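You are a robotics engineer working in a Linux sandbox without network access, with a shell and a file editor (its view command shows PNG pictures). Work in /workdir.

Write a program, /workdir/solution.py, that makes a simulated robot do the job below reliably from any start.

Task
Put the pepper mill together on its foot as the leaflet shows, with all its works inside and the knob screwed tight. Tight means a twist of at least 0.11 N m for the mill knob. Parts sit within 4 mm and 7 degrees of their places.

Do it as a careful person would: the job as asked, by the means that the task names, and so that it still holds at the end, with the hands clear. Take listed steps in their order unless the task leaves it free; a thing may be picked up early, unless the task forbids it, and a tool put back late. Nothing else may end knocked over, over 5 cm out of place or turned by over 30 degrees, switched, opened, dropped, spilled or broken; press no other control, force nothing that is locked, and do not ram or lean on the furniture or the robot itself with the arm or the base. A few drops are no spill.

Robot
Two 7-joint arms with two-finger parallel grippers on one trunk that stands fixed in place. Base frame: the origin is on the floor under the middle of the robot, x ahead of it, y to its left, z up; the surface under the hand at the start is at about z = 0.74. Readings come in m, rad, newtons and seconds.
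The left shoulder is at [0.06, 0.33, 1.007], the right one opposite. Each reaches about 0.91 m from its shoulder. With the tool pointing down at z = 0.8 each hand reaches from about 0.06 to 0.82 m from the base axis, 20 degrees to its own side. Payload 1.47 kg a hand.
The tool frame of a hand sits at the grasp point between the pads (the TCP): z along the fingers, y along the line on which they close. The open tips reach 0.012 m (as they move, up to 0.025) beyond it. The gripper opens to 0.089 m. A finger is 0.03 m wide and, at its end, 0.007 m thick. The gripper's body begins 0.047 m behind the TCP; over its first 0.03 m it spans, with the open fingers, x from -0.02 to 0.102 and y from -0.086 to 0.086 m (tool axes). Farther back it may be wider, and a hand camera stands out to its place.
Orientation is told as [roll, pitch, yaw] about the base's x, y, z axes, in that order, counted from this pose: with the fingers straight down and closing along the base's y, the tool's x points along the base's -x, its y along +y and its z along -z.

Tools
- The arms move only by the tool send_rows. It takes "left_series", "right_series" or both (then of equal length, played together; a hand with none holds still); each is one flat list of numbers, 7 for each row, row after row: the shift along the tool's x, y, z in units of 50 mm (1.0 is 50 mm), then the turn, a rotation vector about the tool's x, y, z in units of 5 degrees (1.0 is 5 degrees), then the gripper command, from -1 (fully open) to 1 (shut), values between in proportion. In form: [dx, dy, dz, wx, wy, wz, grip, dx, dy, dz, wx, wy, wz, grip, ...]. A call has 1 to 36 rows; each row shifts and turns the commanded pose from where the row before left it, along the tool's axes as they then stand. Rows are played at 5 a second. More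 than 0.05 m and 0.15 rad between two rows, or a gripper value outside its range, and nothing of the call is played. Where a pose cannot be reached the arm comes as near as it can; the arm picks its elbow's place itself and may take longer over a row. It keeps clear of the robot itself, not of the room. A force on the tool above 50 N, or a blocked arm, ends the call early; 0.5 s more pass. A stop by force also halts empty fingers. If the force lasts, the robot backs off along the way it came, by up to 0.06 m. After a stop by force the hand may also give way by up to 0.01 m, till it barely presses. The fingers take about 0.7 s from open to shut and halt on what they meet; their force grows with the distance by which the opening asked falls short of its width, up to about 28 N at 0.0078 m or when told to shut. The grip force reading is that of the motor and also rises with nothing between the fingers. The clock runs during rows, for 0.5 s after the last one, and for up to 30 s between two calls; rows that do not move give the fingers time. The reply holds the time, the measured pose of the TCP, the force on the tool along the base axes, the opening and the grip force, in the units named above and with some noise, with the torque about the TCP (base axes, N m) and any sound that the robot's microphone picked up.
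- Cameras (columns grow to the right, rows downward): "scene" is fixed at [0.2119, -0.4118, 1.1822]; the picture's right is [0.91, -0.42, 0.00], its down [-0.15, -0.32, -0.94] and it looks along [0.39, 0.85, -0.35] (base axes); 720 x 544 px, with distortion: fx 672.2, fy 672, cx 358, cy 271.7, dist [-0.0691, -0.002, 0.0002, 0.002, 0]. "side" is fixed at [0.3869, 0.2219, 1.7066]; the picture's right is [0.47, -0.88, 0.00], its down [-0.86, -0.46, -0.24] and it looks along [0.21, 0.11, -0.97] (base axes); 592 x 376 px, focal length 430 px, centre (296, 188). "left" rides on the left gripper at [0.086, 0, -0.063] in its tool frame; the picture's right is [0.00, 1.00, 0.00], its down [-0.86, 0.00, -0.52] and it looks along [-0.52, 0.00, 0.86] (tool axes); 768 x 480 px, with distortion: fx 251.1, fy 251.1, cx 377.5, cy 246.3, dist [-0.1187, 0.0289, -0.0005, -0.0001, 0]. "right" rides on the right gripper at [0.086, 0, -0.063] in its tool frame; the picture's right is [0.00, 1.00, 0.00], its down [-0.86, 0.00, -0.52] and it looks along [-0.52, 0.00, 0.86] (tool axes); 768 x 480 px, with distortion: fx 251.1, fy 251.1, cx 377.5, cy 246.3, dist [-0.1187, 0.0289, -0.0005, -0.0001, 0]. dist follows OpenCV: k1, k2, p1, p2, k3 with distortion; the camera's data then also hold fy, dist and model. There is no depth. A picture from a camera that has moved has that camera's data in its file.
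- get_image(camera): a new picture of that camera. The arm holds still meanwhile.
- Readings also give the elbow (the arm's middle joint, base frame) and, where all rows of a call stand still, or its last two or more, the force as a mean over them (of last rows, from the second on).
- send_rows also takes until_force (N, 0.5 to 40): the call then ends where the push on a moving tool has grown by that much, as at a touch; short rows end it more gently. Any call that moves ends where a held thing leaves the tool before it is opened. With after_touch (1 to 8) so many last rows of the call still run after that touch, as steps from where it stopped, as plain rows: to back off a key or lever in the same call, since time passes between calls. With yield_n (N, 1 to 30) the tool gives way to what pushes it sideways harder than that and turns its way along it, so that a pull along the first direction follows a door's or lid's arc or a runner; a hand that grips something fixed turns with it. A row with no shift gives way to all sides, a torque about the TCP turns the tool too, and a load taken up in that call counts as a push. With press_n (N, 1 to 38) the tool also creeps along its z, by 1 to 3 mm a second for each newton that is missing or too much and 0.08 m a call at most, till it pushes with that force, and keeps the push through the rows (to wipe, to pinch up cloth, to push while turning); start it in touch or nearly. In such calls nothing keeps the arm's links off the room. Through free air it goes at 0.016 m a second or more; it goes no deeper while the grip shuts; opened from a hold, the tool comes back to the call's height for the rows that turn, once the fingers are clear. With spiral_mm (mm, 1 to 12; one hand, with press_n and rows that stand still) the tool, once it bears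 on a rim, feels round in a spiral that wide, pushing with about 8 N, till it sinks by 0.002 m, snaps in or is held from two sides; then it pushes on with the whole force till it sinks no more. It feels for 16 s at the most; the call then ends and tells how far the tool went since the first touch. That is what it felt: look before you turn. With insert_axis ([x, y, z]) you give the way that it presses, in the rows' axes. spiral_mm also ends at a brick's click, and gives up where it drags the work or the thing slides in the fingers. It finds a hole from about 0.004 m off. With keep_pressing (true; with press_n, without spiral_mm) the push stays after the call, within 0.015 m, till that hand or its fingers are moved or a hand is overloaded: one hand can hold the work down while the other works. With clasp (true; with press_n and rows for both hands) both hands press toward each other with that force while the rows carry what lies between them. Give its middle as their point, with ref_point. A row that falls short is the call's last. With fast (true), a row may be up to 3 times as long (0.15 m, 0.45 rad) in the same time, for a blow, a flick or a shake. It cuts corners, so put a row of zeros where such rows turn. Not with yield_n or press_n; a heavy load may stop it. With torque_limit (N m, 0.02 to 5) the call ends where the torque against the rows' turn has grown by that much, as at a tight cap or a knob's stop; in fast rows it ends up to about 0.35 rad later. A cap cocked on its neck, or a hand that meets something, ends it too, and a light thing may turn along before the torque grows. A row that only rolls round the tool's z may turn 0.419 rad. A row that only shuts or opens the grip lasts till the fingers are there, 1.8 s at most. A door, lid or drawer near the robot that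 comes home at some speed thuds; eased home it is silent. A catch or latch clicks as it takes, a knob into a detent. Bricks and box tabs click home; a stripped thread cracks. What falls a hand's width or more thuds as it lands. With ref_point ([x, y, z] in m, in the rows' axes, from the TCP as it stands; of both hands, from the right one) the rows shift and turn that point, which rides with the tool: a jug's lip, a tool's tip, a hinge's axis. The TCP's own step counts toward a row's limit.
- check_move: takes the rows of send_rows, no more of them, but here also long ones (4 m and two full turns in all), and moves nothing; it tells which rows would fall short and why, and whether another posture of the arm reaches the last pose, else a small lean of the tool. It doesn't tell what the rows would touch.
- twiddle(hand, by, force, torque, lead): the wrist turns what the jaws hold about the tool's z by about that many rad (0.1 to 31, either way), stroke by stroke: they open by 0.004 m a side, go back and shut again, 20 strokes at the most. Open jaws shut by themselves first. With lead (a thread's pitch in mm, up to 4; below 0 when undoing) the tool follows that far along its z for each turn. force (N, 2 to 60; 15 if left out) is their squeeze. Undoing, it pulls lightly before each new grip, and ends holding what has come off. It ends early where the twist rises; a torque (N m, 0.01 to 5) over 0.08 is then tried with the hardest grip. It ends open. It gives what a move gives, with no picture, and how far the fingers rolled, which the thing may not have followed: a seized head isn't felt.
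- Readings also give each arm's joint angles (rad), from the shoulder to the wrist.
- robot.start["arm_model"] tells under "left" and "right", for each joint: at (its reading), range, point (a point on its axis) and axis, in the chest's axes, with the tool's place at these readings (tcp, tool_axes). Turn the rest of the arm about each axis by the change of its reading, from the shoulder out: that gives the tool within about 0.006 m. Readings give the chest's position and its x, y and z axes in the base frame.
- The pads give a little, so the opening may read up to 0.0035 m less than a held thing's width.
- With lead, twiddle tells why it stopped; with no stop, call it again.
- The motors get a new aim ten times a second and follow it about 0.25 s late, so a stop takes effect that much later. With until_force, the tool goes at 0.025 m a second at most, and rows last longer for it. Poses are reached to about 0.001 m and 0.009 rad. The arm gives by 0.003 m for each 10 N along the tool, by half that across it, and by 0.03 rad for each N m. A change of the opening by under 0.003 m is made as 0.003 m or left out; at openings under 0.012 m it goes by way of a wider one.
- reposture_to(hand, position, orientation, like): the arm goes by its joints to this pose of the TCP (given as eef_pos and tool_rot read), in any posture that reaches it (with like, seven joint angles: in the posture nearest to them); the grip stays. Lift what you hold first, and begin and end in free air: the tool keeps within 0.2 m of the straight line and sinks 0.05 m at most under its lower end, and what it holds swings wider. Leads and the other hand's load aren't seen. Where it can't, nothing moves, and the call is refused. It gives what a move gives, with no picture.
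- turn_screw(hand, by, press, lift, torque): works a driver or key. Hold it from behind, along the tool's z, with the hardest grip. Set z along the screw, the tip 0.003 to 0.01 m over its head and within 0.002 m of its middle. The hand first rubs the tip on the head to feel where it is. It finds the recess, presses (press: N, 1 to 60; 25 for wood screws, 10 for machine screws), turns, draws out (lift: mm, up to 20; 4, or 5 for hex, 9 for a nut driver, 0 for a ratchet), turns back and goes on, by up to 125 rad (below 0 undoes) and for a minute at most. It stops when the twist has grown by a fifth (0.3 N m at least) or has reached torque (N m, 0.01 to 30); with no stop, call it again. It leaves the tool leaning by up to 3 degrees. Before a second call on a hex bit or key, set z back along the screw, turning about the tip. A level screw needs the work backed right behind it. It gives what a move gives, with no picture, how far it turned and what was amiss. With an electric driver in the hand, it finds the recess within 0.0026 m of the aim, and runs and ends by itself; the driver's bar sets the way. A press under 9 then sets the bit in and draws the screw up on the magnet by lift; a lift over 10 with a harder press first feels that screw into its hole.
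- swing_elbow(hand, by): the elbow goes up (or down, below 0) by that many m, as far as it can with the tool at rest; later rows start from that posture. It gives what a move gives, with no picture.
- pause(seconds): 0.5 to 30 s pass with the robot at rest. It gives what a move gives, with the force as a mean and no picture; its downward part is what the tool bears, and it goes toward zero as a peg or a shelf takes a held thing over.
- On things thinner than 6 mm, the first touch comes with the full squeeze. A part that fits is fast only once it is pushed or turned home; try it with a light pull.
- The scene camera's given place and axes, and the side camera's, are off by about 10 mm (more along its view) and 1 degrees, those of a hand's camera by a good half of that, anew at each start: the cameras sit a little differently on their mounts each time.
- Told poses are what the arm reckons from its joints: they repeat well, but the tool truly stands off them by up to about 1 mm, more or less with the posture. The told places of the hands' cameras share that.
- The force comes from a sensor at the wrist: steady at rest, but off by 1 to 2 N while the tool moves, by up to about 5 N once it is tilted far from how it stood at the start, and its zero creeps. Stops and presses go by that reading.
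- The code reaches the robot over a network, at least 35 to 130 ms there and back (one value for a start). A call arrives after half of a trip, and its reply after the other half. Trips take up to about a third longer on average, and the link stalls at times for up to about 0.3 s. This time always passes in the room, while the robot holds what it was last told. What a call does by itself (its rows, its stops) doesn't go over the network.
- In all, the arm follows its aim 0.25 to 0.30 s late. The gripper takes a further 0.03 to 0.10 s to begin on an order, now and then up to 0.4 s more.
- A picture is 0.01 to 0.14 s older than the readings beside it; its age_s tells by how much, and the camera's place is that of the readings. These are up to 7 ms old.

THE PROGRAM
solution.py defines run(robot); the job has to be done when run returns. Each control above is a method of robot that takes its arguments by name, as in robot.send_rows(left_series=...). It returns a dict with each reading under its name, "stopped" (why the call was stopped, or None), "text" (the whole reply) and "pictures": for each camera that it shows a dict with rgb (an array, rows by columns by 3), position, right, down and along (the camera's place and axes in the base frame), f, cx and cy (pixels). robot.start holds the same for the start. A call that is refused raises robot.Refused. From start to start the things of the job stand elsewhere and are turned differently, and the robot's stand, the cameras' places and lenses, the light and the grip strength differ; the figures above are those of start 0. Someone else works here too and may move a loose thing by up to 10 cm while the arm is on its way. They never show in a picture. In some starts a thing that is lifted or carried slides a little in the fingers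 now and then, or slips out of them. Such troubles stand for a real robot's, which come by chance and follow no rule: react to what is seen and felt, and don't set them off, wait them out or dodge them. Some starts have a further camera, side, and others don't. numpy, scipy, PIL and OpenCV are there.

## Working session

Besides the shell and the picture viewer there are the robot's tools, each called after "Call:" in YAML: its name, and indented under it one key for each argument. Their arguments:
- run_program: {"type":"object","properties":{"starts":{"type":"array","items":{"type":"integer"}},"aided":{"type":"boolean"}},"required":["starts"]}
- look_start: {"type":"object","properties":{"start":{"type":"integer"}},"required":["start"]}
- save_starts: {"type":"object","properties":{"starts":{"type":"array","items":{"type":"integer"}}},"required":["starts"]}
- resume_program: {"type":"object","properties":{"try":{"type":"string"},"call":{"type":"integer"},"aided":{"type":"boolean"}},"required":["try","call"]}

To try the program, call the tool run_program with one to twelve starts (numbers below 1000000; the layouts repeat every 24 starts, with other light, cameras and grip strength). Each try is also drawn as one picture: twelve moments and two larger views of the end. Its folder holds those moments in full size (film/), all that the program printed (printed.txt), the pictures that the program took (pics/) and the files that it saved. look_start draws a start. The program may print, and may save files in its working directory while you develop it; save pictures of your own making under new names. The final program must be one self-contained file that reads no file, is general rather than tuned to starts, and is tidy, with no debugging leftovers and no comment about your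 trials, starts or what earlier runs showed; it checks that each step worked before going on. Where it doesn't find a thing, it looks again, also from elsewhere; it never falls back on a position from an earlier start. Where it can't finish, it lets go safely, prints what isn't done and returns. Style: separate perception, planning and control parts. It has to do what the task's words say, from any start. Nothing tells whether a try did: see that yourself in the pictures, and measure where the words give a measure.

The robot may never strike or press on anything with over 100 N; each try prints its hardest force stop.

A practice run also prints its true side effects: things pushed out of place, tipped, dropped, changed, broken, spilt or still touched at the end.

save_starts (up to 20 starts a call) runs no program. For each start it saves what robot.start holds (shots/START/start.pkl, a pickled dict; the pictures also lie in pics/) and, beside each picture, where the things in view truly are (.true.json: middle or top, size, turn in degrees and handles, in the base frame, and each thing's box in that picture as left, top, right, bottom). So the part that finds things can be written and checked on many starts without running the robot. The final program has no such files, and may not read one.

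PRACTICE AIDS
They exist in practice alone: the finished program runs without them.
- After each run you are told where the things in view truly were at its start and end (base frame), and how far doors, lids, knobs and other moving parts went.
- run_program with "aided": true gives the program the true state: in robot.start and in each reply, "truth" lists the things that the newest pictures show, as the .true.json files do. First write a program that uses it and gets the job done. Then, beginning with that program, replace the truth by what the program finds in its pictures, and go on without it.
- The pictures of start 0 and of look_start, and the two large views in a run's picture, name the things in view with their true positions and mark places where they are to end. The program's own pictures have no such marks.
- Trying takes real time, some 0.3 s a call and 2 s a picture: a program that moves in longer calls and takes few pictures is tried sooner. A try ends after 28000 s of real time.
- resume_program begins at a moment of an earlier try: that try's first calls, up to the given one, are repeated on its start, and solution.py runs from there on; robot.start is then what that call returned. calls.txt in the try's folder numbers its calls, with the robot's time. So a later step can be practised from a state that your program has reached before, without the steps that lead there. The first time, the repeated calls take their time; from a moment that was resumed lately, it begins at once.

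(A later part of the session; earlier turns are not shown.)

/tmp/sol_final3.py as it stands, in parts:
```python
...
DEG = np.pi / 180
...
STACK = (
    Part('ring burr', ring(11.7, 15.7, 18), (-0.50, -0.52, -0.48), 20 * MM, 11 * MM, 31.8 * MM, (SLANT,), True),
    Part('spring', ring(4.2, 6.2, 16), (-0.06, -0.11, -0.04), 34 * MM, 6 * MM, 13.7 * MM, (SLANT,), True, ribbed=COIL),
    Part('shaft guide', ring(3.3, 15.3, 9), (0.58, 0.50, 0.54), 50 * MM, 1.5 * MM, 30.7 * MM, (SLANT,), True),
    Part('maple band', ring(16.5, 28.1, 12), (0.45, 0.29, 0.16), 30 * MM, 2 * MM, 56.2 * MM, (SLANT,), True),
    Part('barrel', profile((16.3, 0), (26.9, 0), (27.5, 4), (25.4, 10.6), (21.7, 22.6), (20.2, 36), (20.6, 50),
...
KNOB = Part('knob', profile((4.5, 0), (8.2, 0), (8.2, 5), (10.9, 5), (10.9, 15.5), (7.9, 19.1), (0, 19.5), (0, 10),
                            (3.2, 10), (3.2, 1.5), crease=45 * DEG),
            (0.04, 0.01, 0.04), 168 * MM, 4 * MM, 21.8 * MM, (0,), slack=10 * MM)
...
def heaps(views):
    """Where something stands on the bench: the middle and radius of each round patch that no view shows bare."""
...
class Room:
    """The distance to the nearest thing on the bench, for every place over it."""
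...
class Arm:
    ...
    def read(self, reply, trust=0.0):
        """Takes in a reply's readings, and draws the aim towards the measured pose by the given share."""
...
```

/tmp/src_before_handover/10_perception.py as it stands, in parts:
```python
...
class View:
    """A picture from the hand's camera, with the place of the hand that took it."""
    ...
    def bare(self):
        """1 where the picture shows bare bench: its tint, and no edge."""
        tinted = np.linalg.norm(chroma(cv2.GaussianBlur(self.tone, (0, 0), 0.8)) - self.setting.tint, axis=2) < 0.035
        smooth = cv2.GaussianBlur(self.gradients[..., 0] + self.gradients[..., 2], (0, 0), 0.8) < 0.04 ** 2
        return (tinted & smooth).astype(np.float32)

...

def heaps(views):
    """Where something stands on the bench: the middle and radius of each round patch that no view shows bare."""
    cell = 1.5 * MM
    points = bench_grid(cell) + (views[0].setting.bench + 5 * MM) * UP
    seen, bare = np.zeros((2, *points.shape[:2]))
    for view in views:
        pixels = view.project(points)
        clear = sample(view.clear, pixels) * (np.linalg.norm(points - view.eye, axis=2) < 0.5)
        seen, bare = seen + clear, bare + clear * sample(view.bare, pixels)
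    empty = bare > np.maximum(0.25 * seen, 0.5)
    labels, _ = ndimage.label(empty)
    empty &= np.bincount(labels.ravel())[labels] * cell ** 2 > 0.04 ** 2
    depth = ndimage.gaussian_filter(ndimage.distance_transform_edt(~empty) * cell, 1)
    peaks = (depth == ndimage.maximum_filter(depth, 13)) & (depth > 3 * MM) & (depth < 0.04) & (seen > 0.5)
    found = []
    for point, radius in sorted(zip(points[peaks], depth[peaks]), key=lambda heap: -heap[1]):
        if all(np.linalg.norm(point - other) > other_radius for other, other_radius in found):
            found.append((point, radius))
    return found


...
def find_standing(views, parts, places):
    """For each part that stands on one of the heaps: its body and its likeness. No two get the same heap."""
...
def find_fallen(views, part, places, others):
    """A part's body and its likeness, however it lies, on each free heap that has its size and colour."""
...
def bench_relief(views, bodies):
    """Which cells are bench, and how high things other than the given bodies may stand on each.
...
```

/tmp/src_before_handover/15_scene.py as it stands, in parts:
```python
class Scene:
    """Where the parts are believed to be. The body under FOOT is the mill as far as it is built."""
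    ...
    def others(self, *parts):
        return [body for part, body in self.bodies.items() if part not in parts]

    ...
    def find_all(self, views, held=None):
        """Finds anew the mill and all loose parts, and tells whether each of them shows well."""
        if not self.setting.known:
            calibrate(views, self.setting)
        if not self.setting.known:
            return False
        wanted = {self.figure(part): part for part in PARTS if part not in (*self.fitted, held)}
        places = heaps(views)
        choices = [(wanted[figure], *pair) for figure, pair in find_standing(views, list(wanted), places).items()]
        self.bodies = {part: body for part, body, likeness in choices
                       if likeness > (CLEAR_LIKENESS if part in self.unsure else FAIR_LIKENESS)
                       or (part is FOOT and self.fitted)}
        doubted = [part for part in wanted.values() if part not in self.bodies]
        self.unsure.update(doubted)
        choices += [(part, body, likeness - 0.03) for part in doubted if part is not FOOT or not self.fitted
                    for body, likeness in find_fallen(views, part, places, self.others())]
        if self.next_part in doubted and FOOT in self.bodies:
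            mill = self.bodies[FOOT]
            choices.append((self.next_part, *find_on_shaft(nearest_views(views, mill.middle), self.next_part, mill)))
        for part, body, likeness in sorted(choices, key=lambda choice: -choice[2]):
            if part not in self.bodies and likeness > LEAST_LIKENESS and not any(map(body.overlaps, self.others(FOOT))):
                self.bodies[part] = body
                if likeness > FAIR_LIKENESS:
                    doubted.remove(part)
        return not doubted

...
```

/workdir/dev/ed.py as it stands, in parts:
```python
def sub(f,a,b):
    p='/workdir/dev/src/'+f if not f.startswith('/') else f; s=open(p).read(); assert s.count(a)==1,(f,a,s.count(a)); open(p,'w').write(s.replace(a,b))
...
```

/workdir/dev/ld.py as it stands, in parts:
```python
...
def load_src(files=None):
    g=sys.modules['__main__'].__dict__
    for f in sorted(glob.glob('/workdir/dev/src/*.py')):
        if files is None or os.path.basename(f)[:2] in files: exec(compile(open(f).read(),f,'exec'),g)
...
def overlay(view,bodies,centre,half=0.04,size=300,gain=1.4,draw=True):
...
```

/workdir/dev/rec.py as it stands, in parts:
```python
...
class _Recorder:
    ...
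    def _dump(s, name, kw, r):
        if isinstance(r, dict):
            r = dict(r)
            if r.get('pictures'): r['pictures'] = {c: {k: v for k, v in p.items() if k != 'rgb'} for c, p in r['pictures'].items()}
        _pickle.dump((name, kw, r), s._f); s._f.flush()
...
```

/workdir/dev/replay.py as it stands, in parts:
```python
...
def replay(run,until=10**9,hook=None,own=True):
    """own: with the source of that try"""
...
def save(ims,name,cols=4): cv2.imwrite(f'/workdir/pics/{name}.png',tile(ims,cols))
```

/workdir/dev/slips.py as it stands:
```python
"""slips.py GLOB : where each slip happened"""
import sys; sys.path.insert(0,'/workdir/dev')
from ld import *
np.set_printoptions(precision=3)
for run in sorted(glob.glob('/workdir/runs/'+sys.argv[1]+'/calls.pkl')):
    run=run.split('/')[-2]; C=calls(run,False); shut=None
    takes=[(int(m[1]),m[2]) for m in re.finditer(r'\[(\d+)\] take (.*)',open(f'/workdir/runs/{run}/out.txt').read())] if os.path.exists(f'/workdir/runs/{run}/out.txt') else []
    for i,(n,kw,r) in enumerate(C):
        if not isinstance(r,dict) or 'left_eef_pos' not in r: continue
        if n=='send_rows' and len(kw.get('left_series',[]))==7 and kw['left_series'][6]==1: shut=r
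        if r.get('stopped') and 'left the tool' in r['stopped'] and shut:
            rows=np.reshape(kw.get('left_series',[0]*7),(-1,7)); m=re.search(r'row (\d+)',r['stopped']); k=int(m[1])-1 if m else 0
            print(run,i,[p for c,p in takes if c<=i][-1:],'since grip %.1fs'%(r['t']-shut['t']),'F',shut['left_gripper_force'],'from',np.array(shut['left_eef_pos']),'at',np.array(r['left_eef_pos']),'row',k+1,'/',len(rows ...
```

Call:
run_program:
  starts: [312,313,314,315,316,317,318,319,320,321,322,323]
  aided: true

```text
start 312: the program ran to its end; ended at 870 s after 283 calls; force stops 0; side effects: none; picture: runs/044_start312/film.png
truly, at the start (base frame, m): mill foot middle [0.503, 0.34, 0.827], turned -74.0 degrees; ring burr middle [0.756, 0.231, 0.749], turned -83.0 degrees; mill spring middle [0.672, 0.323, 0.748], turned -67.0 degrees; shaft guide middle [0.571, 0.276, 0.744], turned 179.0 degrees; maple band middle [0.747, 0.375, 0.746], turned 28.0 degrees; mill barrel middle [0.542, 0.134, 0.775], turned -126.0 degrees; mill collar middle [0.635, 0.074, 0.748], turned -151.0 degrees; drive disc middle [0.624, 0.305, 0.744], turned -75.0 degrees; mill head middle [0.633, 0.518, 0.759], turned -94.0 degrees; brass spacer middle [0.686, 0.256, 0.744], turned 31.0 degrees; mill knob middle [0.648, 0.187, 0.75], turned 121.0 degrees; cork collar middle [0.58, -0.118, 0.744], turned -90.0 degrees; clamp knob middle [0.555, -0.21, 0.749], turned -90.0 degrees; rim pad middle [0.73, -0.128, 0.744], turned -90.0 degrees; clamp knob middle [0.555, -0.276, 0.749], turned -90.0 degrees; tea light holder middle [0.61, 0.667, 0.749], turned -90.0 degrees
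truly, at the end (base frame, m): mill foot middle [0.535, 0.224, 0.827], turned -89.0 degrees; ring burr middle [0.535, 0.223, 0.769], turned -135.0 degrees; mill spring middle [0.536, 0.224, 0.782], turned -139.0 degrees; shaft guide middle [0.536, 0.224, 0.794], turned 161.0 degrees; maple band middle [0.536, 0.223, 0.776], turned -66.0 degrees; mill barrel middle [0.536, 0.225, 0.817], turned -54.0 degrees; mill collar middle [0.536, 0.225, 0.854], turned 151.0 degrees; drive disc middle [0.535, 0.224, 0.866], turned -113.0 degrees; mill head middle [0.536, 0.225, 0.881], turned -172.0 degrees; brass spacer middle [0.536, 0.224, 0.904], turned -32.0 degrees; mill knob middle [0.535, 0.224, 0.918], turned 116.0 degrees; pepper mill leaflet middle [0.872, 0.294, 0.887], turned -90.0 degrees; small tenoned bowl middle [0.595, -0.731, 0.77], turned -90.0 degrees; cork collar middle [0.58, -0.118, 0.744], turned -90.0 degrees
truly, parts that move: gift box inner wall turns from 90 (shut) to 0 (open) degrees: 0 at the start, 0 to 0 on the way, 0 at the end; gift box wall top turns from 90 (shut) to 0 (open) degrees: -0 at the start, -0 to -0 on the way, -0 at the end; gift box front wall turns from 90 (shut) to 0 (open) degrees: -0 at the start, -0 to -0 on the way, -0 at the end

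start 313: the program ran to its end; ended at 901 s after 291 calls; force stops 0; side effects: none; picture: runs/044_start313/film.png
truly, at the start (base frame, m): mill foot middle [0.532, 0.23, 0.827], turned 71.0 degrees; ring burr middle [0.722, 0.358, 0.749], turned -155.0 degrees; mill spring middle [0.59, 0.011, 0.748], turned 41.0 degrees; shaft guide middle [0.58, 0.08, 0.744], turned 31.0 degrees; maple band middle [0.626, 0.288, 0.746], turned -43.0 degrees; mill barrel middle [0.529, -0.015, 0.775], turned 94.0 degrees; mill collar middle [0.537, 0.335, 0.748], turned -92.0 degrees; drive disc middle [0.664, 0.161, 0.744], turned -91.0 degrees; mill head middle [0.574, 0.435, 0.759], turned -138.0 degrees; brass spacer middle [0.729, 0.134, 0.744], turned 134.0 degrees; mill knob middle [0.712, 0.589, 0.75], turned -117.0 degrees; tea light holder middle [0.61, 0.667, 0.749], turned -90.0 degrees; cork collar middle [0.58, -0.118, 0.744], turned -90.0 degrees; clamp knob middle [0.555, -0.21, 0.749], turned -90.0 degrees
truly, at the end (base frame, m): mill foot middle [0.535, 0.23, 0.827], turned 57.0 degrees; ring burr middle [0.536, 0.23, 0.769], turned -115.0 degrees; mill spring middle [0.536, 0.23, 0.782], turned 33.0 degrees; shaft guide middle [0.535, 0.23, 0.794], turned 45.0 degrees; maple band middle [0.535, 0.229, 0.776], turned -56.0 degrees; mill barrel middle [0.536, 0.23, 0.817], turned 102.0 degrees; mill collar middle [0.535, 0.23, 0.854], turned -101.0 degrees; drive disc middle [0.536, 0.23, 0.866], turned -138.0 degrees; mill head middle [0.535, 0.23, 0.881], turned 171.0 degrees; brass spacer middle [0.535, 0.23, 0.904], turned -177.0 degrees; mill knob middle [0.535, 0.23, 0.918], turned 70.0 degrees; pepper mill leaflet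 middle [0.83, 0.314, 0.887], turned -91.0 degrees; small tenoned bowl middle [0.595, -0.731, 0.77], turned -90.0 degrees; cork collar middle [0.58, -0.118, 0.744], turned -90.0 degrees
truly, parts that move: gift box inner wall turns from 90 (shut) to 0 (open) degrees: 0 at the start, 0 to 0 on the way, 0 at the end; gift box wall top turns from 90 (shut) to 0 (open) degrees: -0 at the start, -0 to -0 on the way, -0 at the end; gift box front wall turns from 90 (shut) to 0 (open) degrees: -0 at the start, -0 to -0 on the way, -0 at the end

start 314: the program ran to its end; ended at 1114 s after 390 calls; force stops 0; side effects: none; picture: runs/044_start314/film.png
truly, at the start (base frame, m): mill foot middle [0.683, 0.378, 0.827], turned 161.0 degrees; ring burr middle [0.683, -0.015, 0.749], turned 180.0 degrees; mill spring middle [0.715, 0.058, 0.748], turned 54.0 degrees; shaft guide middle [0.661, 0.099, 0.744], turned -62.0 degrees; maple band middle [0.602, 0.506, 0.746], turned 151.0 degrees; mill barrel middle [0.56, 0.1, 0.775], turned -172.0 degrees; mill collar middle [0.757, 0.465, 0.748], turned -113.0 degrees; drive disc middle [0.579, 0.2, 0.744], turned 148.0 degrees; mill head middle [0.76, 0.194, 0.759], turned 14.0 degrees; brass spacer middle [0.753, 0.26, 0.744], turned -92.0 degrees; mill knob middle [0.78, 0.342, 0.75], turned 45.0 degrees; tea light holder middle [0.61, 0.667, 0.749], turned -90.0 degrees; cork collar middle [0.58, -0.118, 0.744], turned -90.0 degrees; clamp knob middle [0.555, -0.21, 0.749], turned -90.0 degrees
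truly, at the end (base frame, m): mill foot middle [0.521, 0.255, 0.827], turned -166.0 degrees; ring burr middle [0.521, 0.255, 0.769], turned 94.0 degrees; mill spring middle [0.521, 0.255, 0.782], turned 83.0 degrees; shaft guide middle [0.521, 0.255, 0.794], turned -135.0 degrees; maple band middle [0.521, 0.256, 0.776], turned 58.0 degrees; mill barrel middle [0.521, 0.256, 0.817], turned -158.0 degrees; mill collar middle [0.522, 0.257, 0.854], turned -90.0 degrees; drive disc middle [0.521, 0.255, 0.866], turned 111.0 degrees; mill head middle [0.521, 0.255, 0.881], turned 54.0 degrees; brass spacer middle [0.521, 0.255, 0.904], turned -46.0 degrees; mill knob middle [0.521, 0.255, 0.918], turned 91.0 degrees; pepper mill leaflet middle [0.882, 0.292, 0.887], turned -90.0 degrees; small tenoned bowl middle [0.595, -0.731, 0.77], turned -90.0 degrees
truly, parts that move: gift box inner wall turns from 90 (shut) to 0 (open) degrees: 0 at the start, 0 to 0 on the way, 0 at the end; gift box wall top turns from 90 (shut) to 0 (open) degrees: -0 at the start, -0 to -0 on the way, -0 at the end; gift box left front ear turns from 90 (shut) to 0 (open) degrees: -0 at the start, -0 to -0 on the way, -0 at the end
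Setback: what the left hand held has slipped out of it.
Setback: what the left hand held has slipped out of it.

start 315: the program ran to its end; ended at 1134 s after 569 calls; force stops 0; side effects: none; picture: runs/044_start315/film.png
truly, at the start (base frame, m): mill foot middle [0.619, 0.533, 0.827], turned 48.0 degrees; ring burr middle [0.761, 0.402, 0.749], turned -41.0 degrees; mill spring middle [0.717, 0.183, 0.748], turned 108.0 degrees; shaft guide middle [0.741, 0.01, 0.744], turned -142.0 degrees; maple band middle [0.543, 0.322, 0.746], turned -81.0 degrees; mill barrel middle [0.699, 0.101, 0.775], turned 153.0 degrees; mill collar middle [0.646, 0.405, 0.748], turned 142.0 degrees; drive disc middle [0.547, 0.048, 0.744], turned 76.0 degrees; mill head middle [0.639, 0.195, 0.759], turned -118.0 degrees; brass spacer middle [0.675, -0.021, 0.744], turned -13.0 degrees; mill knob middle [0.717, 0.317, 0.75], turned 95.0 degrees; clamp knob middle [0.555, -0.276, 0.749], turned -90.0 degrees; clamp knob middle [0.555, -0.21, 0.749], turned -90.0 degrees; tea light holder middle [0.61, 0.667, 0.749], turned -90.0 degrees; clamp ring middle [0.715, -0.323, 0.746], turned -90.0 degrees; small tenoned bowl middle [0.595, -0.731, 0.77], turned -90.0 degrees
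truly, at the end (base frame, m): mill foot middle [0.53, 0.238, 0.827], turned 108.0 degrees; ring burr middle [0.53, 0.238, 0.769], turned -139.0 degrees; shaft guide middle [0.531, 0.238, 0.794], turned -41.0 degrees; maple band middle [0.53, 0.237, 0.776], turned -101.0 degrees; mill barrel middle [0.532, 0.238, 0.817], turned 101.0 degrees; mill collar middle [0.532, 0.238, 0.854], turned 94.0 degrees; drive disc middle [0.531, 0.238, 0.866], turned 94.0 degrees; mill head middle [0.531, 0.238, 0.881], turned -86.0 degrees; brass spacer middle [0.531, 0.238, 0.904], turned -63.0 degrees; mill knob middle [0.57, 0.235, 0.75], turned 84.0 degrees; small tenoned bowl middle [0.595, -0.731, 0.77], turned -90.0 degrees; tea light holder middle [0.61, 0.667, 0.749], turned -90.0 degrees
truly, parts that move: gift box inner wall turns from 90 (shut) to 0 (open) degrees: 0 at the start, 0 to 0 on the way, 0 at the end; gift box wall top turns from 90 (shut) to 0 (open) degrees: -0 at the start, -0 to -0 on the way, -0 at the end; gift box front wall turns from 90 (shut) to 0 (open) degrees: -0 at the start, -0 to -0 on the way, -0 at the end
Setback: the brass spacer is not where it was.
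Setback: what the left hand held has slipped out of it.
Setback: the knob is not to be found.
Setback: the knob is not to be found.
Setback: the knob is not to be found.
Setback: the knob is not to be found.
Setback: the knob is not to be found.
Setback: the knob is not to be found.
Not done: the knob is not fitted, the knob is not tight.

start 316: the program ran to its end; ended at 853 s after 283 calls; force stops 0; side effects: none; picture: runs/044_start316/film.png
truly, at the start (base frame, m): mill foot middle [0.618, 0.497, 0.827], turned -178.0 degrees; ring burr middle [0.74, 0.188, 0.749], turned 148.0 degrees; mill spring middle [0.737, 0.138, 0.748], turned 58.0 degrees; shaft guide middle [0.692, 0.468, 0.744], turned -172.0 degrees; maple band middle [0.532, 0.278, 0.746], turned -72.0 degrees; mill barrel middle [0.582, -0.015, 0.775], turned -71.0 degrees; mill collar middle [0.627, 0.224, 0.748], turned 69.0 degrees; drive disc middle [0.627, 0.128, 0.744], turned 7.0 degrees; mill head middle [0.523, 0.574, 0.759], turned -23.0 degrees; brass spacer middle [0.733, 0.073, 0.744], turned -107.0 degrees; mill knob middle [0.723, 0.348, 0.75], turned -171.0 degrees; clamp knob middle [0.555, -0.276, 0.749], turned -90.0 degrees; clamp ring middle [0.715, -0.323, 0.746], turned -90.0 degrees; doughnut chuck leaflet middle [0.883, -0.498, 0.887], turned -90.0 degrees; clamp knob middle [0.555, -0.21, 0.749], turned -90.0 degrees; small tenoned bowl middle [0.595, -0.731, 0.77], turned -90.0 degrees
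truly, at the end (base frame, m): mill foot middle [0.541, 0.202, 0.827], turned -121.0 degrees; ring burr middle [0.541, 0.202, 0.769], turned 73.0 degrees; shaft guide middle [0.541, 0.202, 0.794], turned 75.0 degrees; maple band middle [0.541, 0.202, 0.776], turned -72.0 degrees; mill barrel middle [0.541, 0.203, 0.817], turned -73.0 degrees; mill collar middle [0.541, 0.203, 0.854], turned 54.0 degrees; drive disc middle [0.541, 0.202, 0.866], turned -19.0 degrees; mill head middle [0.541, 0.202, 0.881], turned -96.0 degrees; brass spacer middle [0.541, 0.202, 0.904], turned -161.0 degrees; mill knob middle [0.541, 0.202, 0.918], turned -132.0 degrees; pepper mill leaflet middle [0.883, 0.292, 0.887], turned -90.0 degrees; small tenoned bowl middle [0.595, -0.731, 0.77], turned -90.0 degrees; cork collar middle [0.58, -0.118, 0.744], turned -90.0 degrees
truly, parts that move: gift box inner wall turns from 90 (shut) to 0 (open) degrees: 0 at the start, 0 to 0 on the way, 0 at the end; gift box wall top turns from 90 (shut) to 0 (open) degrees: -0 at the start, -0 to -0 on the way, -0 at the end; gift box left front ear turns from 90 (shut) to 0 (open) degrees: -0 at the start, -0 to -0 on the way, -0 at the end

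start 317: the program ran to its end; ended at 914 s after 307 calls; force stops 0; side effects: none; picture: runs/044_start317/film.png
truly, at the start (base frame, m): mill foot middle [0.582, 0.415, 0.827], turned -51.0 degrees; ring burr middle [0.59, 0.242, 0.749], turned -8.0 degrees; mill spring middle [0.625, 0.015, 0.748], turned -149.0 degrees; shaft guide middle [0.684, 0.269, 0.744], turned 131.0 degrees; maple band middle [0.703, 0.526, 0.746], turned 139.0 degrees; mill barrel middle [0.635, 0.124, 0.775], turned 21.0 degrees; mill collar middle [0.712, 0.418, 0.748], turned 109.0 degrees; drive disc middle [0.526, 0.162, 0.744], turned 148.0 degrees; mill head middle [0.569, 0.507, 0.759], turned -173.0 degrees; brass spacer middle [0.611, 0.328, 0.744], turned -176.0 degrees; mill knob middle [0.797, 0.501, 0.75], turned 159.0 degrees; cork collar middle [0.58, -0.068, 0.744], turned -90.0 degrees; clamp knob middle [0.555, -0.16, 0.749], turned -90.0 degrees; clamp knob middle [0.555, -0.226, 0.749], turned -90.0 degrees
truly, at the end (base frame, m): mill foot middle [0.523, 0.284, 0.827], turned -49.0 degrees; ring burr middle [0.522, 0.284, 0.769], turned -67.0 degrees; mill spring middle [0.521, 0.284, 0.782], turned -136.0 degrees; shaft guide middle [0.522, 0.284, 0.794], turned 78.0 degrees; maple band middle [0.523, 0.283, 0.776], turned 43.0 degrees; mill barrel middle [0.522, 0.283, 0.817], turned 32.0 degrees; mill collar middle [0.523, 0.284, 0.854], turned 43.0 degrees; drive disc middle [0.522, 0.284, 0.866], turned 159.0 degrees; mill head middle [0.522, 0.284, 0.881], turned 169.0 degrees; brass spacer middle [0.522, 0.284, 0.904], turned -165.0 degrees; mill knob middle [0.523, 0.284, 0.918], turned 99.0 degrees; pepper mill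 leaflet middle [0.863, 0.242, 0.887], turned -84.0 degrees; small tenoned bowl middle [0.595, -0.681, 0.77], turned -90.0 degrees; cork collar middle [0.58, -0.068, 0.744], turned -90.0 degrees
truly, parts that move: gift box inner wall turns from 90 (shut) to 0 (open) degrees: 0 at the start, 0 to 0 on the way, 0 at the end; gift box wall top turns from 90 (shut) to 0 (open) degrees: -0 at the start, -0 to -0 on the way, -0 at the end; gift box left front ear turns from 90 (shut) to 0 (open) degrees: -0 at the start, -0 to -0 on the way, -0 at the end

start 318: the program ran to its end; ended at 947 s after 321 calls; force stops 0; side effects: none; picture: runs/044_start318/film.png
truly, at the start (base frame, m): mill foot middle [0.616, 0.294, 0.827], turned -176.0 degrees; ring burr middle [0.56, 0.211, 0.749], turned -128.0 degrees; mill spring middle [0.687, 0.064, 0.748], turned 73.0 degrees; shaft guide middle [0.722, 0.307, 0.744], turned -143.0 degrees; maple band middle [0.667, 0.435, 0.746], turned 95.0 degrees; mill barrel middle [0.534, 0.096, 0.775], turned -70.0 degrees; mill collar middle [0.512, 0.384, 0.748], turned -56.0 degrees; drive disc middle [0.71, 0.133, 0.744], turned -78.0 degrees; mill head middle [0.711, 0.52, 0.759], turned 3.0 degrees; brass spacer middle [0.717, 0.216, 0.744], turned 4.0 degrees; mill knob middle [0.686, 0.371, 0.75], turned 162.0 degrees; tea light holder middle [0.61, 0.667, 0.749], turned -90.0 degrees; cork collar middle [0.58, -0.118, 0.744], turned -90.0 degrees; clamp knob middle [0.555, -0.21, 0.749], turned -90.0 degrees; gift box left front ear middle [0.554, 0.813, 0.741], turned to -0.0 degrees (shut 90.0, open 0.0)
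truly, at the end (base frame, m): mill foot middle [0.529, 0.27, 0.827], turned 104.0 degrees; ring burr middle [0.529, 0.27, 0.769], turned -117.0 degrees; shaft guide middle [0.529, 0.27, 0.794], turned -95.0 degrees; maple band middle [0.529, 0.271, 0.776], turned 44.0 degrees; mill barrel middle [0.528, 0.271, 0.817], turned -47.0 degrees; mill collar middle [0.528, 0.271, 0.854], turned -74.0 degrees; drive disc middle [0.529, 0.27, 0.866], turned -71.0 degrees; mill head middle [0.529, 0.27, 0.881], turned 23.0 degrees; brass spacer middle [0.529, 0.27, 0.904], turned -50.0 degrees; mill knob middle [0.529, 0.27, 0.918], turned -104.0 degrees; pepper mill leaflet middle [0.883, 0.254, 0.887], turned -90.0 degrees; small tenoned bowl middle [0.595, -0.731, 0.77], turned -90.0 degrees
truly, parts that move: gift box left front ear turns from 90 (shut) to 0 (open) degrees: -0 at the start, -0 to -0 on the way, -0 at the end; gift box inner wall turns from 90 (shut) to 0 (open) degrees: 0 at the start, 0 to 0 on the way, 0 at the end; gift box wall top turns from 90 (shut) to 0 (open) degrees: -0 at the start, -0 to -0 on the way, -0 at the end; gift box front wall turns from 90 (shut) to 0 (open) degrees: -0 at the start, -0 to -0 on the way, -0 at the end
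Setback: what the left hand held has slipped out of it.

start 319: the program ran to its end; ended at 873 s after 284 calls; force stops 0; side effects: none; picture: runs/044_start319/film.png
truly, at the start (base frame, m): mill foot middle [0.619, 0.124, 0.827], turned 137.0 degrees; ring burr middle [0.633, 0.209, 0.749], turned -82.0 degrees; mill spring middle [0.7, 0.036, 0.748], turned -117.0 degrees; shaft guide middle [0.64, 0.312, 0.744], turned 98.0 degrees; maple band middle [0.54, 0.351, 0.746], turned 124.0 degrees; mill barrel middle [0.578, -0.008, 0.775], turned 55.0 degrees; mill collar middle [0.721, 0.285, 0.748], turned -169.0 degrees; drive disc middle [0.759, 0.401, 0.744], turned 60.0 degrees; mill head middle [0.683, 0.462, 0.759], turned 155.0 degrees; brass spacer middle [0.615, 0.359, 0.744], turned -86.0 degrees; mill knob middle [0.542, 0.111, 0.75], turned 77.0 degrees; cork collar middle [0.58, -0.118, 0.744], turned -90.0 degrees; clamp knob middle [0.555, -0.21, 0.749], turned -90.0 degrees; tea light holder middle [0.61, 0.667, 0.749], turned -90.0 degrees; clamp knob middle [0.555, -0.276, 0.749], turned -90.0 degrees
truly, at the end (base frame, m): mill foot middle [0.534, 0.251, 0.827], turned 173.0 degrees; ring burr middle [0.534, 0.25, 0.769], turned -114.0 degrees; mill spring middle [0.535, 0.251, 0.782], turned -178.0 degrees; shaft guide middle [0.533, 0.251, 0.794], turned 56.0 degrees; maple band middle [0.534, 0.25, 0.776], turned 98.0 degrees; mill barrel middle [0.533, 0.25, 0.817], turned 74.0 degrees; mill collar middle [0.532, 0.25, 0.854], turned 160.0 degrees; drive disc middle [0.534, 0.251, 0.866], turned 100.0 degrees; mill head middle [0.535, 0.251, 0.881], turned 179.0 degrees; brass spacer middle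 [0.534, 0.251, 0.904], turned -53.0 degrees; mill knob middle [0.534, 0.251, 0.918], turned 126.0 degrees; pepper mill leaflet middle [0.876, 0.285, 0.887], turned -89.0 degrees; small tenoned bowl middle [0.595, -0.731, 0.77], turned -90.0 degrees
truly, parts that move: gift box inner wall turns from 90 (shut) to 0 (open) degrees: 0 at the start, 0 to 0 on the way, 0 at the end; gift box wall top turns from 90 (shut) to 0 (open) degrees: -0 at the start, -0 to -0 on the way, -0 at the end

start 320: the program ran to its end; ended at 993 s after 340 calls; force stops 0; side effects: none; picture: runs/044_start320/film.png
truly, at the start (base frame, m): mill foot middle [0.69, 0.228, 0.827], turned 77.0 degrees; ring burr middle [0.657, 0.144, 0.749], turned -95.0 degrees; mill spring middle [0.558, 0.021, 0.748], turned 140.0 degrees; shaft guide middle [0.77, 0.299, 0.744], turned -34.0 degrees; maple band middle [0.642, 0.419, 0.746], turned 90.0 degrees; mill barrel middle [0.699, 0.346, 0.775], turned -87.0 degrees; mill collar middle [0.544, 0.571, 0.748], turned -36.0 degrees; drive disc middle [0.567, 0.376, 0.744], turned -132.0 degrees; mill head middle [0.723, 0.567, 0.759], turned -123.0 degrees; brass spacer middle [0.752, 0.44, 0.744], turned 91.0 degrees; mill knob middle [0.771, 0.209, 0.75], turned 145.0 degrees; cork collar middle [0.58, -0.118, 0.744], turned -90.0 degrees; clamp knob middle [0.555, -0.21, 0.749], turned -90.0 degrees; rim pad middle [0.73, -0.128, 0.744], turned -90.0 degrees; clamp knob middle [0.555, -0.276, 0.749], turned -90.0 degrees
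truly, at the end (base frame, m): mill foot middle [0.531, 0.275, 0.827], turned 119.0 degrees; ring burr middle [0.531, 0.275, 0.769], turned -71.0 degrees; mill spring middle [0.531, 0.274, 0.782], turned 174.0 degrees; shaft guide middle [0.53, 0.275, 0.794], turned 39.0 degrees; maple band middle [0.531, 0.274, 0.776], turned 89.0 degrees; mill barrel middle [0.53, 0.276, 0.817], turned -99.0 degrees; mill collar middle [0.53, 0.276, 0.854], turned -116.0 degrees; drive disc middle [0.53, 0.275, 0.866], turned -138.0 degrees; mill head middle [0.53, 0.276, 0.881], turned -34.0 degrees; brass spacer middle [0.53, 0.276, 0.904], turned 3.0 degrees; mill knob middle [0.531, 0.275, 0.918], turned 156.0 degrees; pepper mill leaflet middle [0.875, 0.274, 0.887], turned -88.0 degrees; small tenoned bowl middle [0.595, -0.731, 0.77], turned -90.0 degrees
truly, parts that move: gift box inner wall turns from 90 (shut) to 0 (open) degrees: 0 at the start, 0 to 0 on the way, 0 at the end; gift box wall top turns from 90 (shut) to 0 (open) degrees: -0 at the start, -0 to -0 on the way, -0 at the end; gift box left front ear turns from 90 (shut) to 0 (open) degrees: -0 at the start, -0 to -0 on the way, -0 at the end; gift box right front ear turns from 90 (shut) to 0 (open) degrees: -0 at the start, -0 to -0 on the way, -0 at the end
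Setback: the ring burr is not where it was.

start 321: the program ran to its end; ended at 935 s after 310 calls; force stops 0; side effects: none; picture: runs/044_start321/film.png
truly, at the start (base frame, m): mill foot middle [0.684, 0.124, 0.827], turned 162.0 degrees; ring burr middle [0.741, 0.285, 0.749], turned -121.0 degrees; mill spring middle [0.555, 0.1, 0.748], turned -174.0 degrees; shaft guide middle [0.746, 0.198, 0.744], turned -68.0 degrees; maple band middle [0.609, 0.589, 0.746], turned 180.0 degrees; mill barrel middle [0.659, 0.213, 0.775], turned -60.0 degrees; mill collar middle [0.751, 0.357, 0.748], turned 93.0 degrees; drive disc middle [0.694, 0.045, 0.744], turned -101.0 degrees; mill head middle [0.65, 0.426, 0.759], turned -100.0 degrees; brass spacer middle [0.832, 0.046, 0.744], turned 7.0 degrees; mill knob middle [0.534, 0.303, 0.75], turned 70.0 degrees; clamp knob middle [0.555, -0.276, 0.749], turned -90.0 degrees; clamp knob middle [0.555, -0.21, 0.749], turned -90.0 degrees; small tenoned bowl middle [0.595, -0.731, 0.77], turned -90.0 degrees; clamp ring middle [0.715, -0.323, 0.746], turned -90.0 degrees; tea light holder middle [0.61, 0.667, 0.749], turned -90.0 degrees
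truly, at the end (base frame, m): mill foot middle [0.537, 0.237, 0.827], turned -151.0 degrees; ring burr middle [0.537, 0.236, 0.769], turned 169.0 degrees; shaft guide middle [0.538, 0.236, 0.794], turned -54.0 degrees; maple band middle [0.537, 0.236, 0.776], turned -149.0 degrees; mill barrel middle [0.538, 0.235, 0.817], turned -33.0 degrees; mill collar middle [0.537, 0.235, 0.854], turned 117.0 degrees; drive disc middle [0.537, 0.237, 0.866], turned 179.0 degrees; mill head middle [0.538, 0.236, 0.881], turned -92.0 degrees; brass spacer middle [0.537, 0.236, 0.904], turned 57.0 degrees; mill knob middle [0.537, 0.237, 0.918], turned 85.0 degrees; pepper mill leaflet middle [0.883, 0.292, 0.887], turned -90.0 degrees; small tenoned bowl middle [0.595, -0.731, 0.77], turned -90.0 degrees; cork collar middle [0.58, -0.118, 0.744], turned -90.0 degrees
truly, parts that move: gift box inner wall turns from 90 (shut) to 0 (open) degrees: 0 at the start, 0 to 0 on the way, 0 at the end; gift box wall top turns from 90 (shut) to 0 (open) degrees: -0 at the start, -0 to -0 on the way, -0 at the end; gift box left front ear turns from 90 (shut) to 0 (open) degrees: -0 at the start, -0 to -0 on the way, -0 at the end

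start 322: the program ran to its end; ended at 1361 s after 483 calls; force stops 0; side effects: none; picture: runs/044_start322/film.png
truly, at the start (base frame, m): mill foot middle [0.698, 0.111, 0.827], turned -112.0 degrees; ring burr middle [0.736, 0.395, 0.749], turned -109.0 degrees; mill spring middle [0.657, 0.323, 0.748], turned 42.0 degrees; shaft guide middle [0.72, 0.334, 0.744], turned -97.0 degrees; maple band middle [0.557, 0.547, 0.746], turned 158.0 degrees; mill barrel middle [0.528, 0.122, 0.775], turned 100.0 degrees; mill collar middle [0.681, 0.558, 0.748], turned -82.0 degrees; drive disc middle [0.687, 0.222, 0.744], turned 9.0 degrees; mill head middle [0.606, 0.438, 0.759], turned -144.0 degrees; brass spacer middle [0.618, -0.031, 0.744], turned -142.0 degrees; mill knob middle [0.737, 0.039, 0.75], turned 5.0 degrees; cork collar middle [0.58, -0.118, 0.744], turned -90.0 degrees; clamp knob middle [0.555, -0.21, 0.749], turned -90.0 degrees; tea light holder middle [0.61, 0.667, 0.749], turned -90.0 degrees; clamp knob middle [0.555, -0.276, 0.749], turned -90.0 degrees; rim pad middle [0.73, -0.128, 0.744], turned -90.0 degrees
truly, at the end (base frame, m): mill foot middle [0.517, 0.271, 0.827], turned -77.0 degrees; ring burr middle [0.517, 0.27, 0.769], turned -55.0 degrees; mill spring middle [0.518, 0.271, 0.782], turned -38.0 degrees; shaft guide middle [0.517, 0.271, 0.794], turned 131.0 degrees; maple band middle [0.517, 0.27, 0.776], turned 98.0 degrees; mill barrel middle [0.517, 0.271, 0.817], turned -84.0 degrees; mill collar middle [0.517, 0.271, 0.854], turned -170.0 degrees; drive disc middle [0.517, 0.27, 0.866], turned 1.0 degrees; mill head middle [0.516, 0.271, 0.881], turned 177.0 degrees; brass spacer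 middle [0.516, 0.271, 0.904], turned -176.0 degrees; mill knob middle [0.517, 0.271, 0.918], turned -49.0 degrees; pepper mill leaflet middle [0.887, 0.286, 0.887], turned -91.0 degrees; small tenoned bowl middle [0.595, -0.731, 0.77], turned -90.0 degrees
truly, parts that move: gift box inner wall turns from 90 (shut) to 0 (open) degrees: 0 at the start, 0 to 0 on the way, 0 at the end; gift box wall top turns from 90 (shut) to 0 (open) degrees: -0 at the start, -0 to -0 on the way, -0 at the end; gift box left front ear turns from 90 (shut) to 0 (open) degrees: -0 at the start, -0 to -0 on the way, -0 at the end; gift box front wall turns from 90 (shut) to 0 (open) degrees: -0 at the start, -0 to -0 on the way, -0 at the end
Setback: the spring is not where it was.
Setback: the barrel does not go down to its seat.

start 323: the program ran to its end; ended at 948 s after 307 calls; force stops 0; side effects: none; picture: runs/044_start323/film.png
truly, at the start (base frame, m): mill foot middle [0.524, 0.301, 0.827], turned -38.0 degrees; ring burr middle [0.513, 0.425, 0.749], turned -122.0 degrees; mill spring middle [0.597, 0.009, 0.748], turned -179.0 degrees; shaft guide middle [0.738, 0.299, 0.744], turned 168.0 degrees; maple band middle [0.58, 0.558, 0.746], turned 29.0 degrees; mill barrel middle [0.666, 0.308, 0.775], turned 0.0 degrees; mill collar middle [0.696, 0.1, 0.748], turned -73.0 degrees; drive disc middle [0.605, 0.201, 0.744], turned -110.0 degrees; mill head middle [0.648, 0.451, 0.759], turned 79.0 degrees; brass spacer middle [0.745, 0.248, 0.744], turned 70.0 degrees; mill knob middle [0.755, 0.474, 0.75], turned -171.0 degrees; cork collar middle [0.58, -0.118, 0.744], turned -90.0 degrees; clamp knob middle [0.555, -0.21, 0.749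], turned -90.0 degrees; clamp knob middle [0.555, -0.276, 0.749], turned -90.0 degrees; rim pad middle [0.73, -0.128, 0.744], turned -90.0 degrees
truly, at the end (base frame, m): mill foot middle [0.531, 0.258, 0.827], turned -66.0 degrees; ring burr middle [0.53, 0.258, 0.769], turned 176.0 degrees; shaft guide middle [0.531, 0.258, 0.794], turned 126.0 degrees; maple band middle [0.53, 0.259, 0.776], turned -57.0 degrees; mill barrel middle [0.532, 0.259, 0.817], turned -81.0 degrees; mill collar middle [0.532, 0.259, 0.854], turned -126.0 degrees; drive disc middle [0.531, 0.258, 0.866], turned -130.0 degrees; mill head middle [0.531, 0.258, 0.881], turned 85.0 degrees; brass spacer middle [0.531, 0.258, 0.904], turned 3.0 degrees; mill knob middle [0.531, 0.258, 0.918], turned -113.0 degrees; pepper mill leaflet middle [0.863, 0.207, 0.887], turned -91.0 degrees; small tenoned bowl middle [0.595, -0.731, 0.77], turned -90.0 degrees
truly, parts that move: gift box inner wall turns from 90 (shut) to 0 (open) degrees: 0 at the start, 0 to 0 on the way, 0 at the end; gift box wall top turns from 90 (shut) to 0 (open) degrees: -0 at the start, -0 to -0 on the way, -0 at the end; gift box left front ear turns from 90 (shut) to 0 (open) degrees: -0 at the start, -0 to -0 on the way, -0 at the end
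```

```bash
cd /workdir; python3 dev/slips.py '044*'; grep -n -A12 "slipped" runs/044_start315/out.txt | cut -c1-170; echo; grep -B32 -A3 "does not go down" runs/044_start322/out.txt | grep -v "held truth\|locate" | cut -c1-130; cat > /tmp/g.py <<'P'
import sys; sys.path.insert(0,'/workdir/dev')
from replay import *
n0=int(re.search(r'\[(\d+)\] TROUBLE the knob is not to',open('/workdir/runs/044_start315/out.txt').read())[1])
J,V,rb=replay('044_start315',until=n0)
views=[V[k] for k in sorted(V)][-21:]; c=np.array([0.57,0.235,0.75])
st=J.scene.setting
pickle.dump(((st.mount,st.bench,st.tint),[(rb.C[k][2]['pictures']['left'],V[k].tcp,V[k].tool,V[k].gap) for k in sorted(V)[-21:]]),open('/tmp/v315.pkl','wb'))
for k in (7,14,21): print([(np.round(p[:2]*1e3),round(float(r)*1e3,1)) for p,r in heaps(views[:k]) if np.linalg.norm(p-c)<0.1])
save([overlay(v,[],c,0.07,220) for v in views[:7]]+[overlay(v,[],c,0.07,220) for v in views[7:14]],'a315',7)
P
python3 /tmp/g.py
```

```text
044_start314 42 ['ring burr'] since grip 4.1s F 22.7 from [ 0.682 -0.012  0.78 ] at [ 0.682 -0.012  0.939] row 7 / 28 v 0.09
044_start314 199 ['collar'] since grip 4.0s F 22.5 from [0.757 0.466 0.774] at [0.742 0.453 0.877] row 6 / 23 v 0.10
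044_start315 293 ['knob'] since grip 8.7s F 28.1 from [0.715 0.317 0.768] at [0.579 0.259 0.979] row 33 / 36 v 0.03
044_start318 112 ['maple band'] since grip 4.4s F 27.5 from [0.667 0.435 0.768] at [0.666 0.435 0.917] row 7 / 24 v 0.09
156:[293] TROUBLE what the left hand held has slipped out of it
157-[313]   standing foot:0.63
158-[313]   onshaft knob 10.89 -0.09
159-[313] survey 7 False fitted 9 missing ['knob'] []
160-[327]   standing foot:0.60
161-[327]   onshaft knob 7.01 -0.13
162-[327] survey 14 False fitted 9 missing ['knob'] []
163-[341]   standing foot:0.60
164-[341]   onshaft knob 10.82 -0.12
165-[341] survey 21 False fitted 9 missing ['knob'] []
166-[341] TROUBLE the knob is not to be found
167-[357]   standing foot:0.63
168-[357]   onshaft knob 10.5 -0.09

[167]   load [20.4  0.4 31.3] gap 47.5
[167]   plan (0.5, array([ 519.8,  276.9, 1013.6,   38.3,  -73.7]), 21)
[175]   sunk to seat + 14.27 at [526.3 257.6]
[176]   pressed [524.1 261.2 868.9  38.3 -73.7] [-0.7  0.1  2.1]
[180]   sunk to seat + 13.9 at [526.8 259.8]
[181]   pressed [525.6 263.4 868.9  38.3 -73.6] [-0.5  0.5  1.4]
[185]   sunk to seat + 14.5 at [526.1 262.9]
[186]   pressed [524.2 266.6 868.6  38.3 -73.6] [-0.7  0.6  1.8]
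[190]   sunk to seat + 15.28 at [524.8 266.3]
[191]   pressed [522.7 269.3 869.   38.2 -73.7] [-0.4  0.4  1.6]
[195]   sunk to seat + 16.1 at [521.4 267.1]
[196]   pressed [519.4 269.8 869.1  38.2 -73.8] [-0.1  0.8  1.3]
[200]   sunk to seat + 14.06 at [520.1 266.8]
[201]   pressed [517.8 270.4 868.8  38.3 -73.8] [-0.3  0.6  1.1]
[205]   sunk to seat + 14.39 at [519.1 267.6]
[206]   pressed [517.2 271.3 868.7  38.2 -73.7] [-0.3  0.9  2.1]
[208] TROUBLE the barrel does not go down to its seat
Setback: the brass spacer is not where it was.
Setback: what the left hand held has slipped out of it.
Setback: the knob is not to be found.
replay: End('end')
[(array([533., 236.]), 32.1)]
[(array([532., 236.]), 31.6)]
[(array([532., 236.]), 32.3)]
```

View /workdir/pics/a315.png

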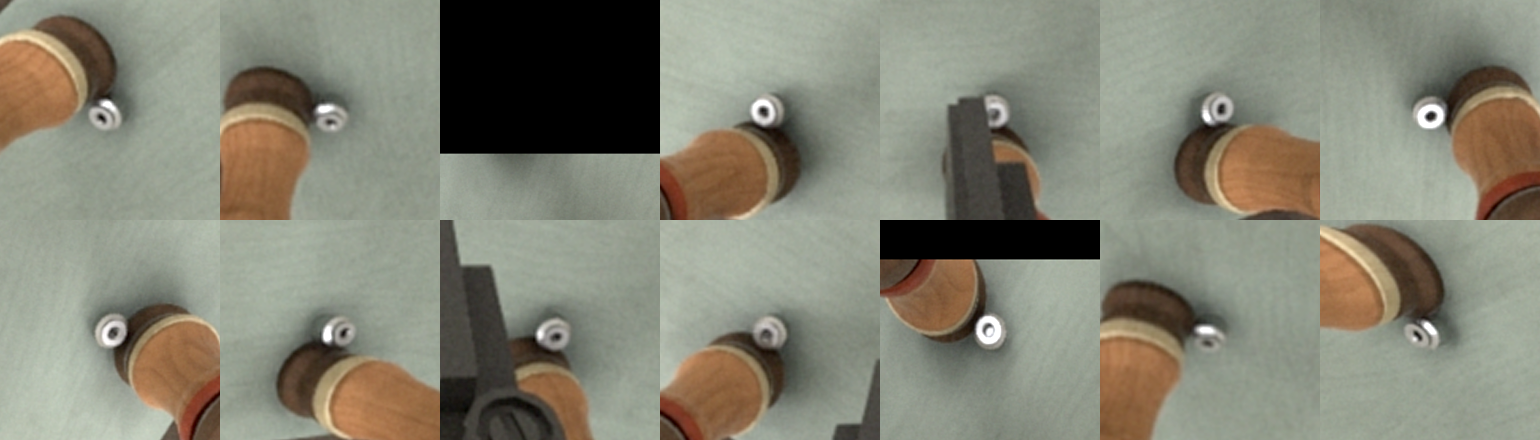

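```bash
cd /workdir; python3 - <<'P'
import sys; sys.path.insert(0,'/workdir/dev')
from ed import *
sub('10_perception.py','''def heaps(views):
    """Where something stands on the bench: the middle and radius of each round patch that no view shows bare."""
''','''def heaps(views, known=()):
    """The middle and radius of each round patch of the bench that no view shows bare and no known body covers."""
''')
sub('10_perception.py','''    depth = ndimage.gaussian_filter(ndimage.distance_transform_edt(~empty) * cell, 1)
''','''    for body in known:
        empty |= np.linalg.norm((points - body.middle)[..., :2], axis=2) < body.spread
    depth = ndimage.gaussian_filter(ndimage.distance_transform_edt(~empty) * cell, 1)
''')
sub('15_scene.py','''        places = heaps(views)
        choices = [(wanted[figure], *pair) for figure, pair in find_standing(views, list(wanted), places).items()]
''','''        choices = [(wanted[figure], *pair) for figure, pair in find_standing(views, list(wanted), heaps(views)).items()]
''')
sub('15_scene.py','''        self.unsure.update(doubted)
''','''        self.unsure.update(doubted)
        places = heaps(views, self.others()) if doubted else []
''')
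P
cat > /tmp/h.py <<'P'
import sys; sys.path.insert(0,'/workdir/dev')
from ld import *
load_src()
(mount,bench,tint),W=pickle.load(open('/tmp/v315.pkl','rb'))
sc=Scene(); st=sc.setting; st.mount,st.bench,st.tint,st.known=mount,bench,tint,True; sc.fitted=list(STACK); sc.unsure={KNOB}
views=[View(p,st,t,R,g) for p,t,R,g in W]
for vs in (views[:7],views[7:14],views[14:],views[:14]):
    t=time.time(); r=sc.find_all(vs); print(r,[(p.name,b.middle*1e3,round(b.tilt/DEG)) for p,b in sc.bodies.items()],'%.1fs'%(time.time()-t))
    pl=heaps(vs,sc.others(KNOB)); print([(np.round(p[:2]*1e3),round(float(r)*1e3,1)) for p,r in pl if np.linalg.norm(p-sc.foot_base)<0.1],[(b.middle*1e3,round(b.tilt/DEG),round(l,2)) for b,l in find_fallen(vs,KNOB,pl,sc.others(KNOB))])
room=Room(bench,*bench_relief(views[:7],sc.others())); pickle.dump((bench,room.top,room.heights,sc.foot_base),open('/tmp/r315.pkl','wb'))
P
python3 /tmp/h.py; sed -n '/take barrel/,+16p' runs/044_start322/out.txt | cut -c1-150 | head -24; grep -A200 "does not go down" runs/044_start322/out.txt | grep -v "locate\|plan\|held truth\|twiddle" | head -24 | cut -c1-170
```

```text
True [('foot', array([531.57, 236.68, 827.9 ]), 0), ('knob', array([570.43, 234.24, 750.22]), 180)] 3.6s
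[(array([572., 235.]), 11.1), (array([533., 202.]), 6.8), (array([532., 269.]), 3.4), (array([515., 265.]), 3.1)] [(array([570.43, 234.24, 750.22]), 180, np.float64(0.55))]
True [('foot', array([531.49, 236.76, 827.9 ]), 0), ('knob', array([570.78, 234.19, 750.39]), 180)] 5.2s
[(array([572., 233.]), 10.7), (array([499., 220.]), 7.5), (array([520., 269.]), 4.7)] [(array([570.78, 234.19, 750.39]), 180, np.float64(0.53)), (array([498.36, 224.43, 752.71]), 120, np.float64(-0.25))]
True [('foot', array([531.79, 236.49, 827.9 ]), 0), ('knob', array([570.68, 233.92, 750.28]), 180)] 3.8s
[(array([572., 232.]), 10.9), (array([538., 203.]), 5.1)] [(array([570.68, 233.92, 750.28]), 180, np.float64(0.5))]
True [('foot', array([531.59, 236.81, 827.9 ]), 0), ('knob', array([570.72, 234.21, 750.26]), 180)] 6.3s
[(array([572., 233.]), 11.0), (array([502., 218.]), 5.3), (array([536., 205.]), 3.5), (array([512., 263.]), 3.4), (array([542., 268.]), 3.1)] [(array([570.72, 234.21, 750.26]), 180, np.float64(0.53)), (array([499.58, 222.12, 751.41]), 91, np.float64(0.11))]
[157] take barrel
[160]   locate barrel [526.6 122.9] by [ 0.6 -0.1 -0.6] like 0.73
[163]   locate barrel [526.5 122.9] by [-0.1  0.   0. ] like 0.7
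[167]   load [20.4  0.4 31.3] gap 47.5
[167]   plan (0.5, array([ 519.8,  276.9, 1013.6,   38.3,  -73.7]), 21)
[169]   held truth-belief (tool) [11.   0.2  9.1] tilt 2 gap 47.5
[169]   locate foot [525.5 258.3] by [ 0.1 -0.6  0.1] like 0.65
[175]   sunk to seat + 14.27 at [526.3 257.6]
[176]   pressed [524.1 261.2 868.9  38.3 -73.7] [-0.7  0.1  2.1]
[177]   held truth-belief (tool) [12.6 -0.4  8.8] tilt 0 gap 47.5
[177]   locate foot [524.3 260.2] by [-1.2  1.9 -0.5] like 0.37
[180]   sunk to seat + 13.9 at [526.8 259.8]
[181]   pressed [525.6 263.4 868.9  38.3 -73.6] [-0.5  0.5  1.4]
[182]   held truth-belief (tool) [12.1 -0.7  9.6] tilt 1 gap 47.5
[182]   locate foot [525.  261.3] by [ 0.7  1.1 -0.3] like 0.36
[185]   sunk to seat + 14.5 at [526.1 262.9]
[186]   pressed [524.2 266.6 868.6  38.3 -73.6] [-0.7  0.6  1.8]
[282] take barrel
[285]   locate barrel [596.9 191.4] by [ 0.5 -1.  -0.2] like 0.71
[288]   locate barrel [597.1 191.6] by [0.2 0.2 0.3] like 0.62
[292]   load [20.7  0.5 31.3] gap 47.3
[292]   plan (0.7, array([ 533.1,  280.3, 1013.9,   37.9, -152.3]), 16)
[294]   held truth-belief (tool) [ 1.1 -0.1  0.3] tilt 0 gap 47.3
[294]   locate foot [517.2 270.5] by [ 0.1 -0.8 -0. ] like 0.66
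[208] TROUBLE the barrel does not go down to its seat
[227]   standing foot:0.64 llar:0.68 head:0.54 disc:0.75
[227] survey 7 False fitted 4 missing ['brass spacer', 'knob'] []
[241]   standing foot:0.64 head:0.63 llar:0.68 disc:0.77 acer:0.79
[241] survey 14 False fitted 4 missing ['knob'] [('brass spacer', array([616., -30., 746.]), 0, [0.618, -0.031, 0.744], 0)]
[255]   standing foot:0.61 head:0.54 llar:0.66 disc:0.77 acer:0.70
[255] survey 21 False fitted 4 missing ['knob'] [('brass spacer', array([616., -31., 746.]), 0, [0.618, -0.031, 0.744], 0)]
[255] set_down barrel
[257]   felt left [ 595.6  185.   830.5   38.4 -270. ] short 9.73 F [ 0.4  0.2 -0.2]
[274]   standing foot:0.66 head:0.78 rrel:0.77 llar:0.72 disc:0.79 acer:0.78 knob:0.47
[274] survey 7 True fitted 4 missing [] [('barrel', array([596., 192., 777.]), 0, [0.598, 0.192, 0.775], 0), ('brass spacer', array([616., -31., 746.]), 0, [0.618, -0.031
[282]   LIE barrel 4 [596. 192. 776.] 0 0.68 truth [0.598, 0.192, 0.775] 0
[282] take barrel
[292]   load [20.7  0.5 31.3] gap 47.3
[301]   sunk to seat + -0.14 at [517.9 270.6]
[305]   onshaft barrel 0.07 0.48
[305] take collar
[315]   load [14.9 -1.6 21.6] gap 50.8
[323]   sunk to seat + 0.37 at [517.5 271.3]
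[327]   onshaft collar -0.05 0.53
[327] take drive disc
[337]   load [-0.4  0.2 22.2] gap 28.1
[345]   sunk to seat + -0.48 at [518.  271.7]
[349]   onshaft drive disc -0.37 0.55
```

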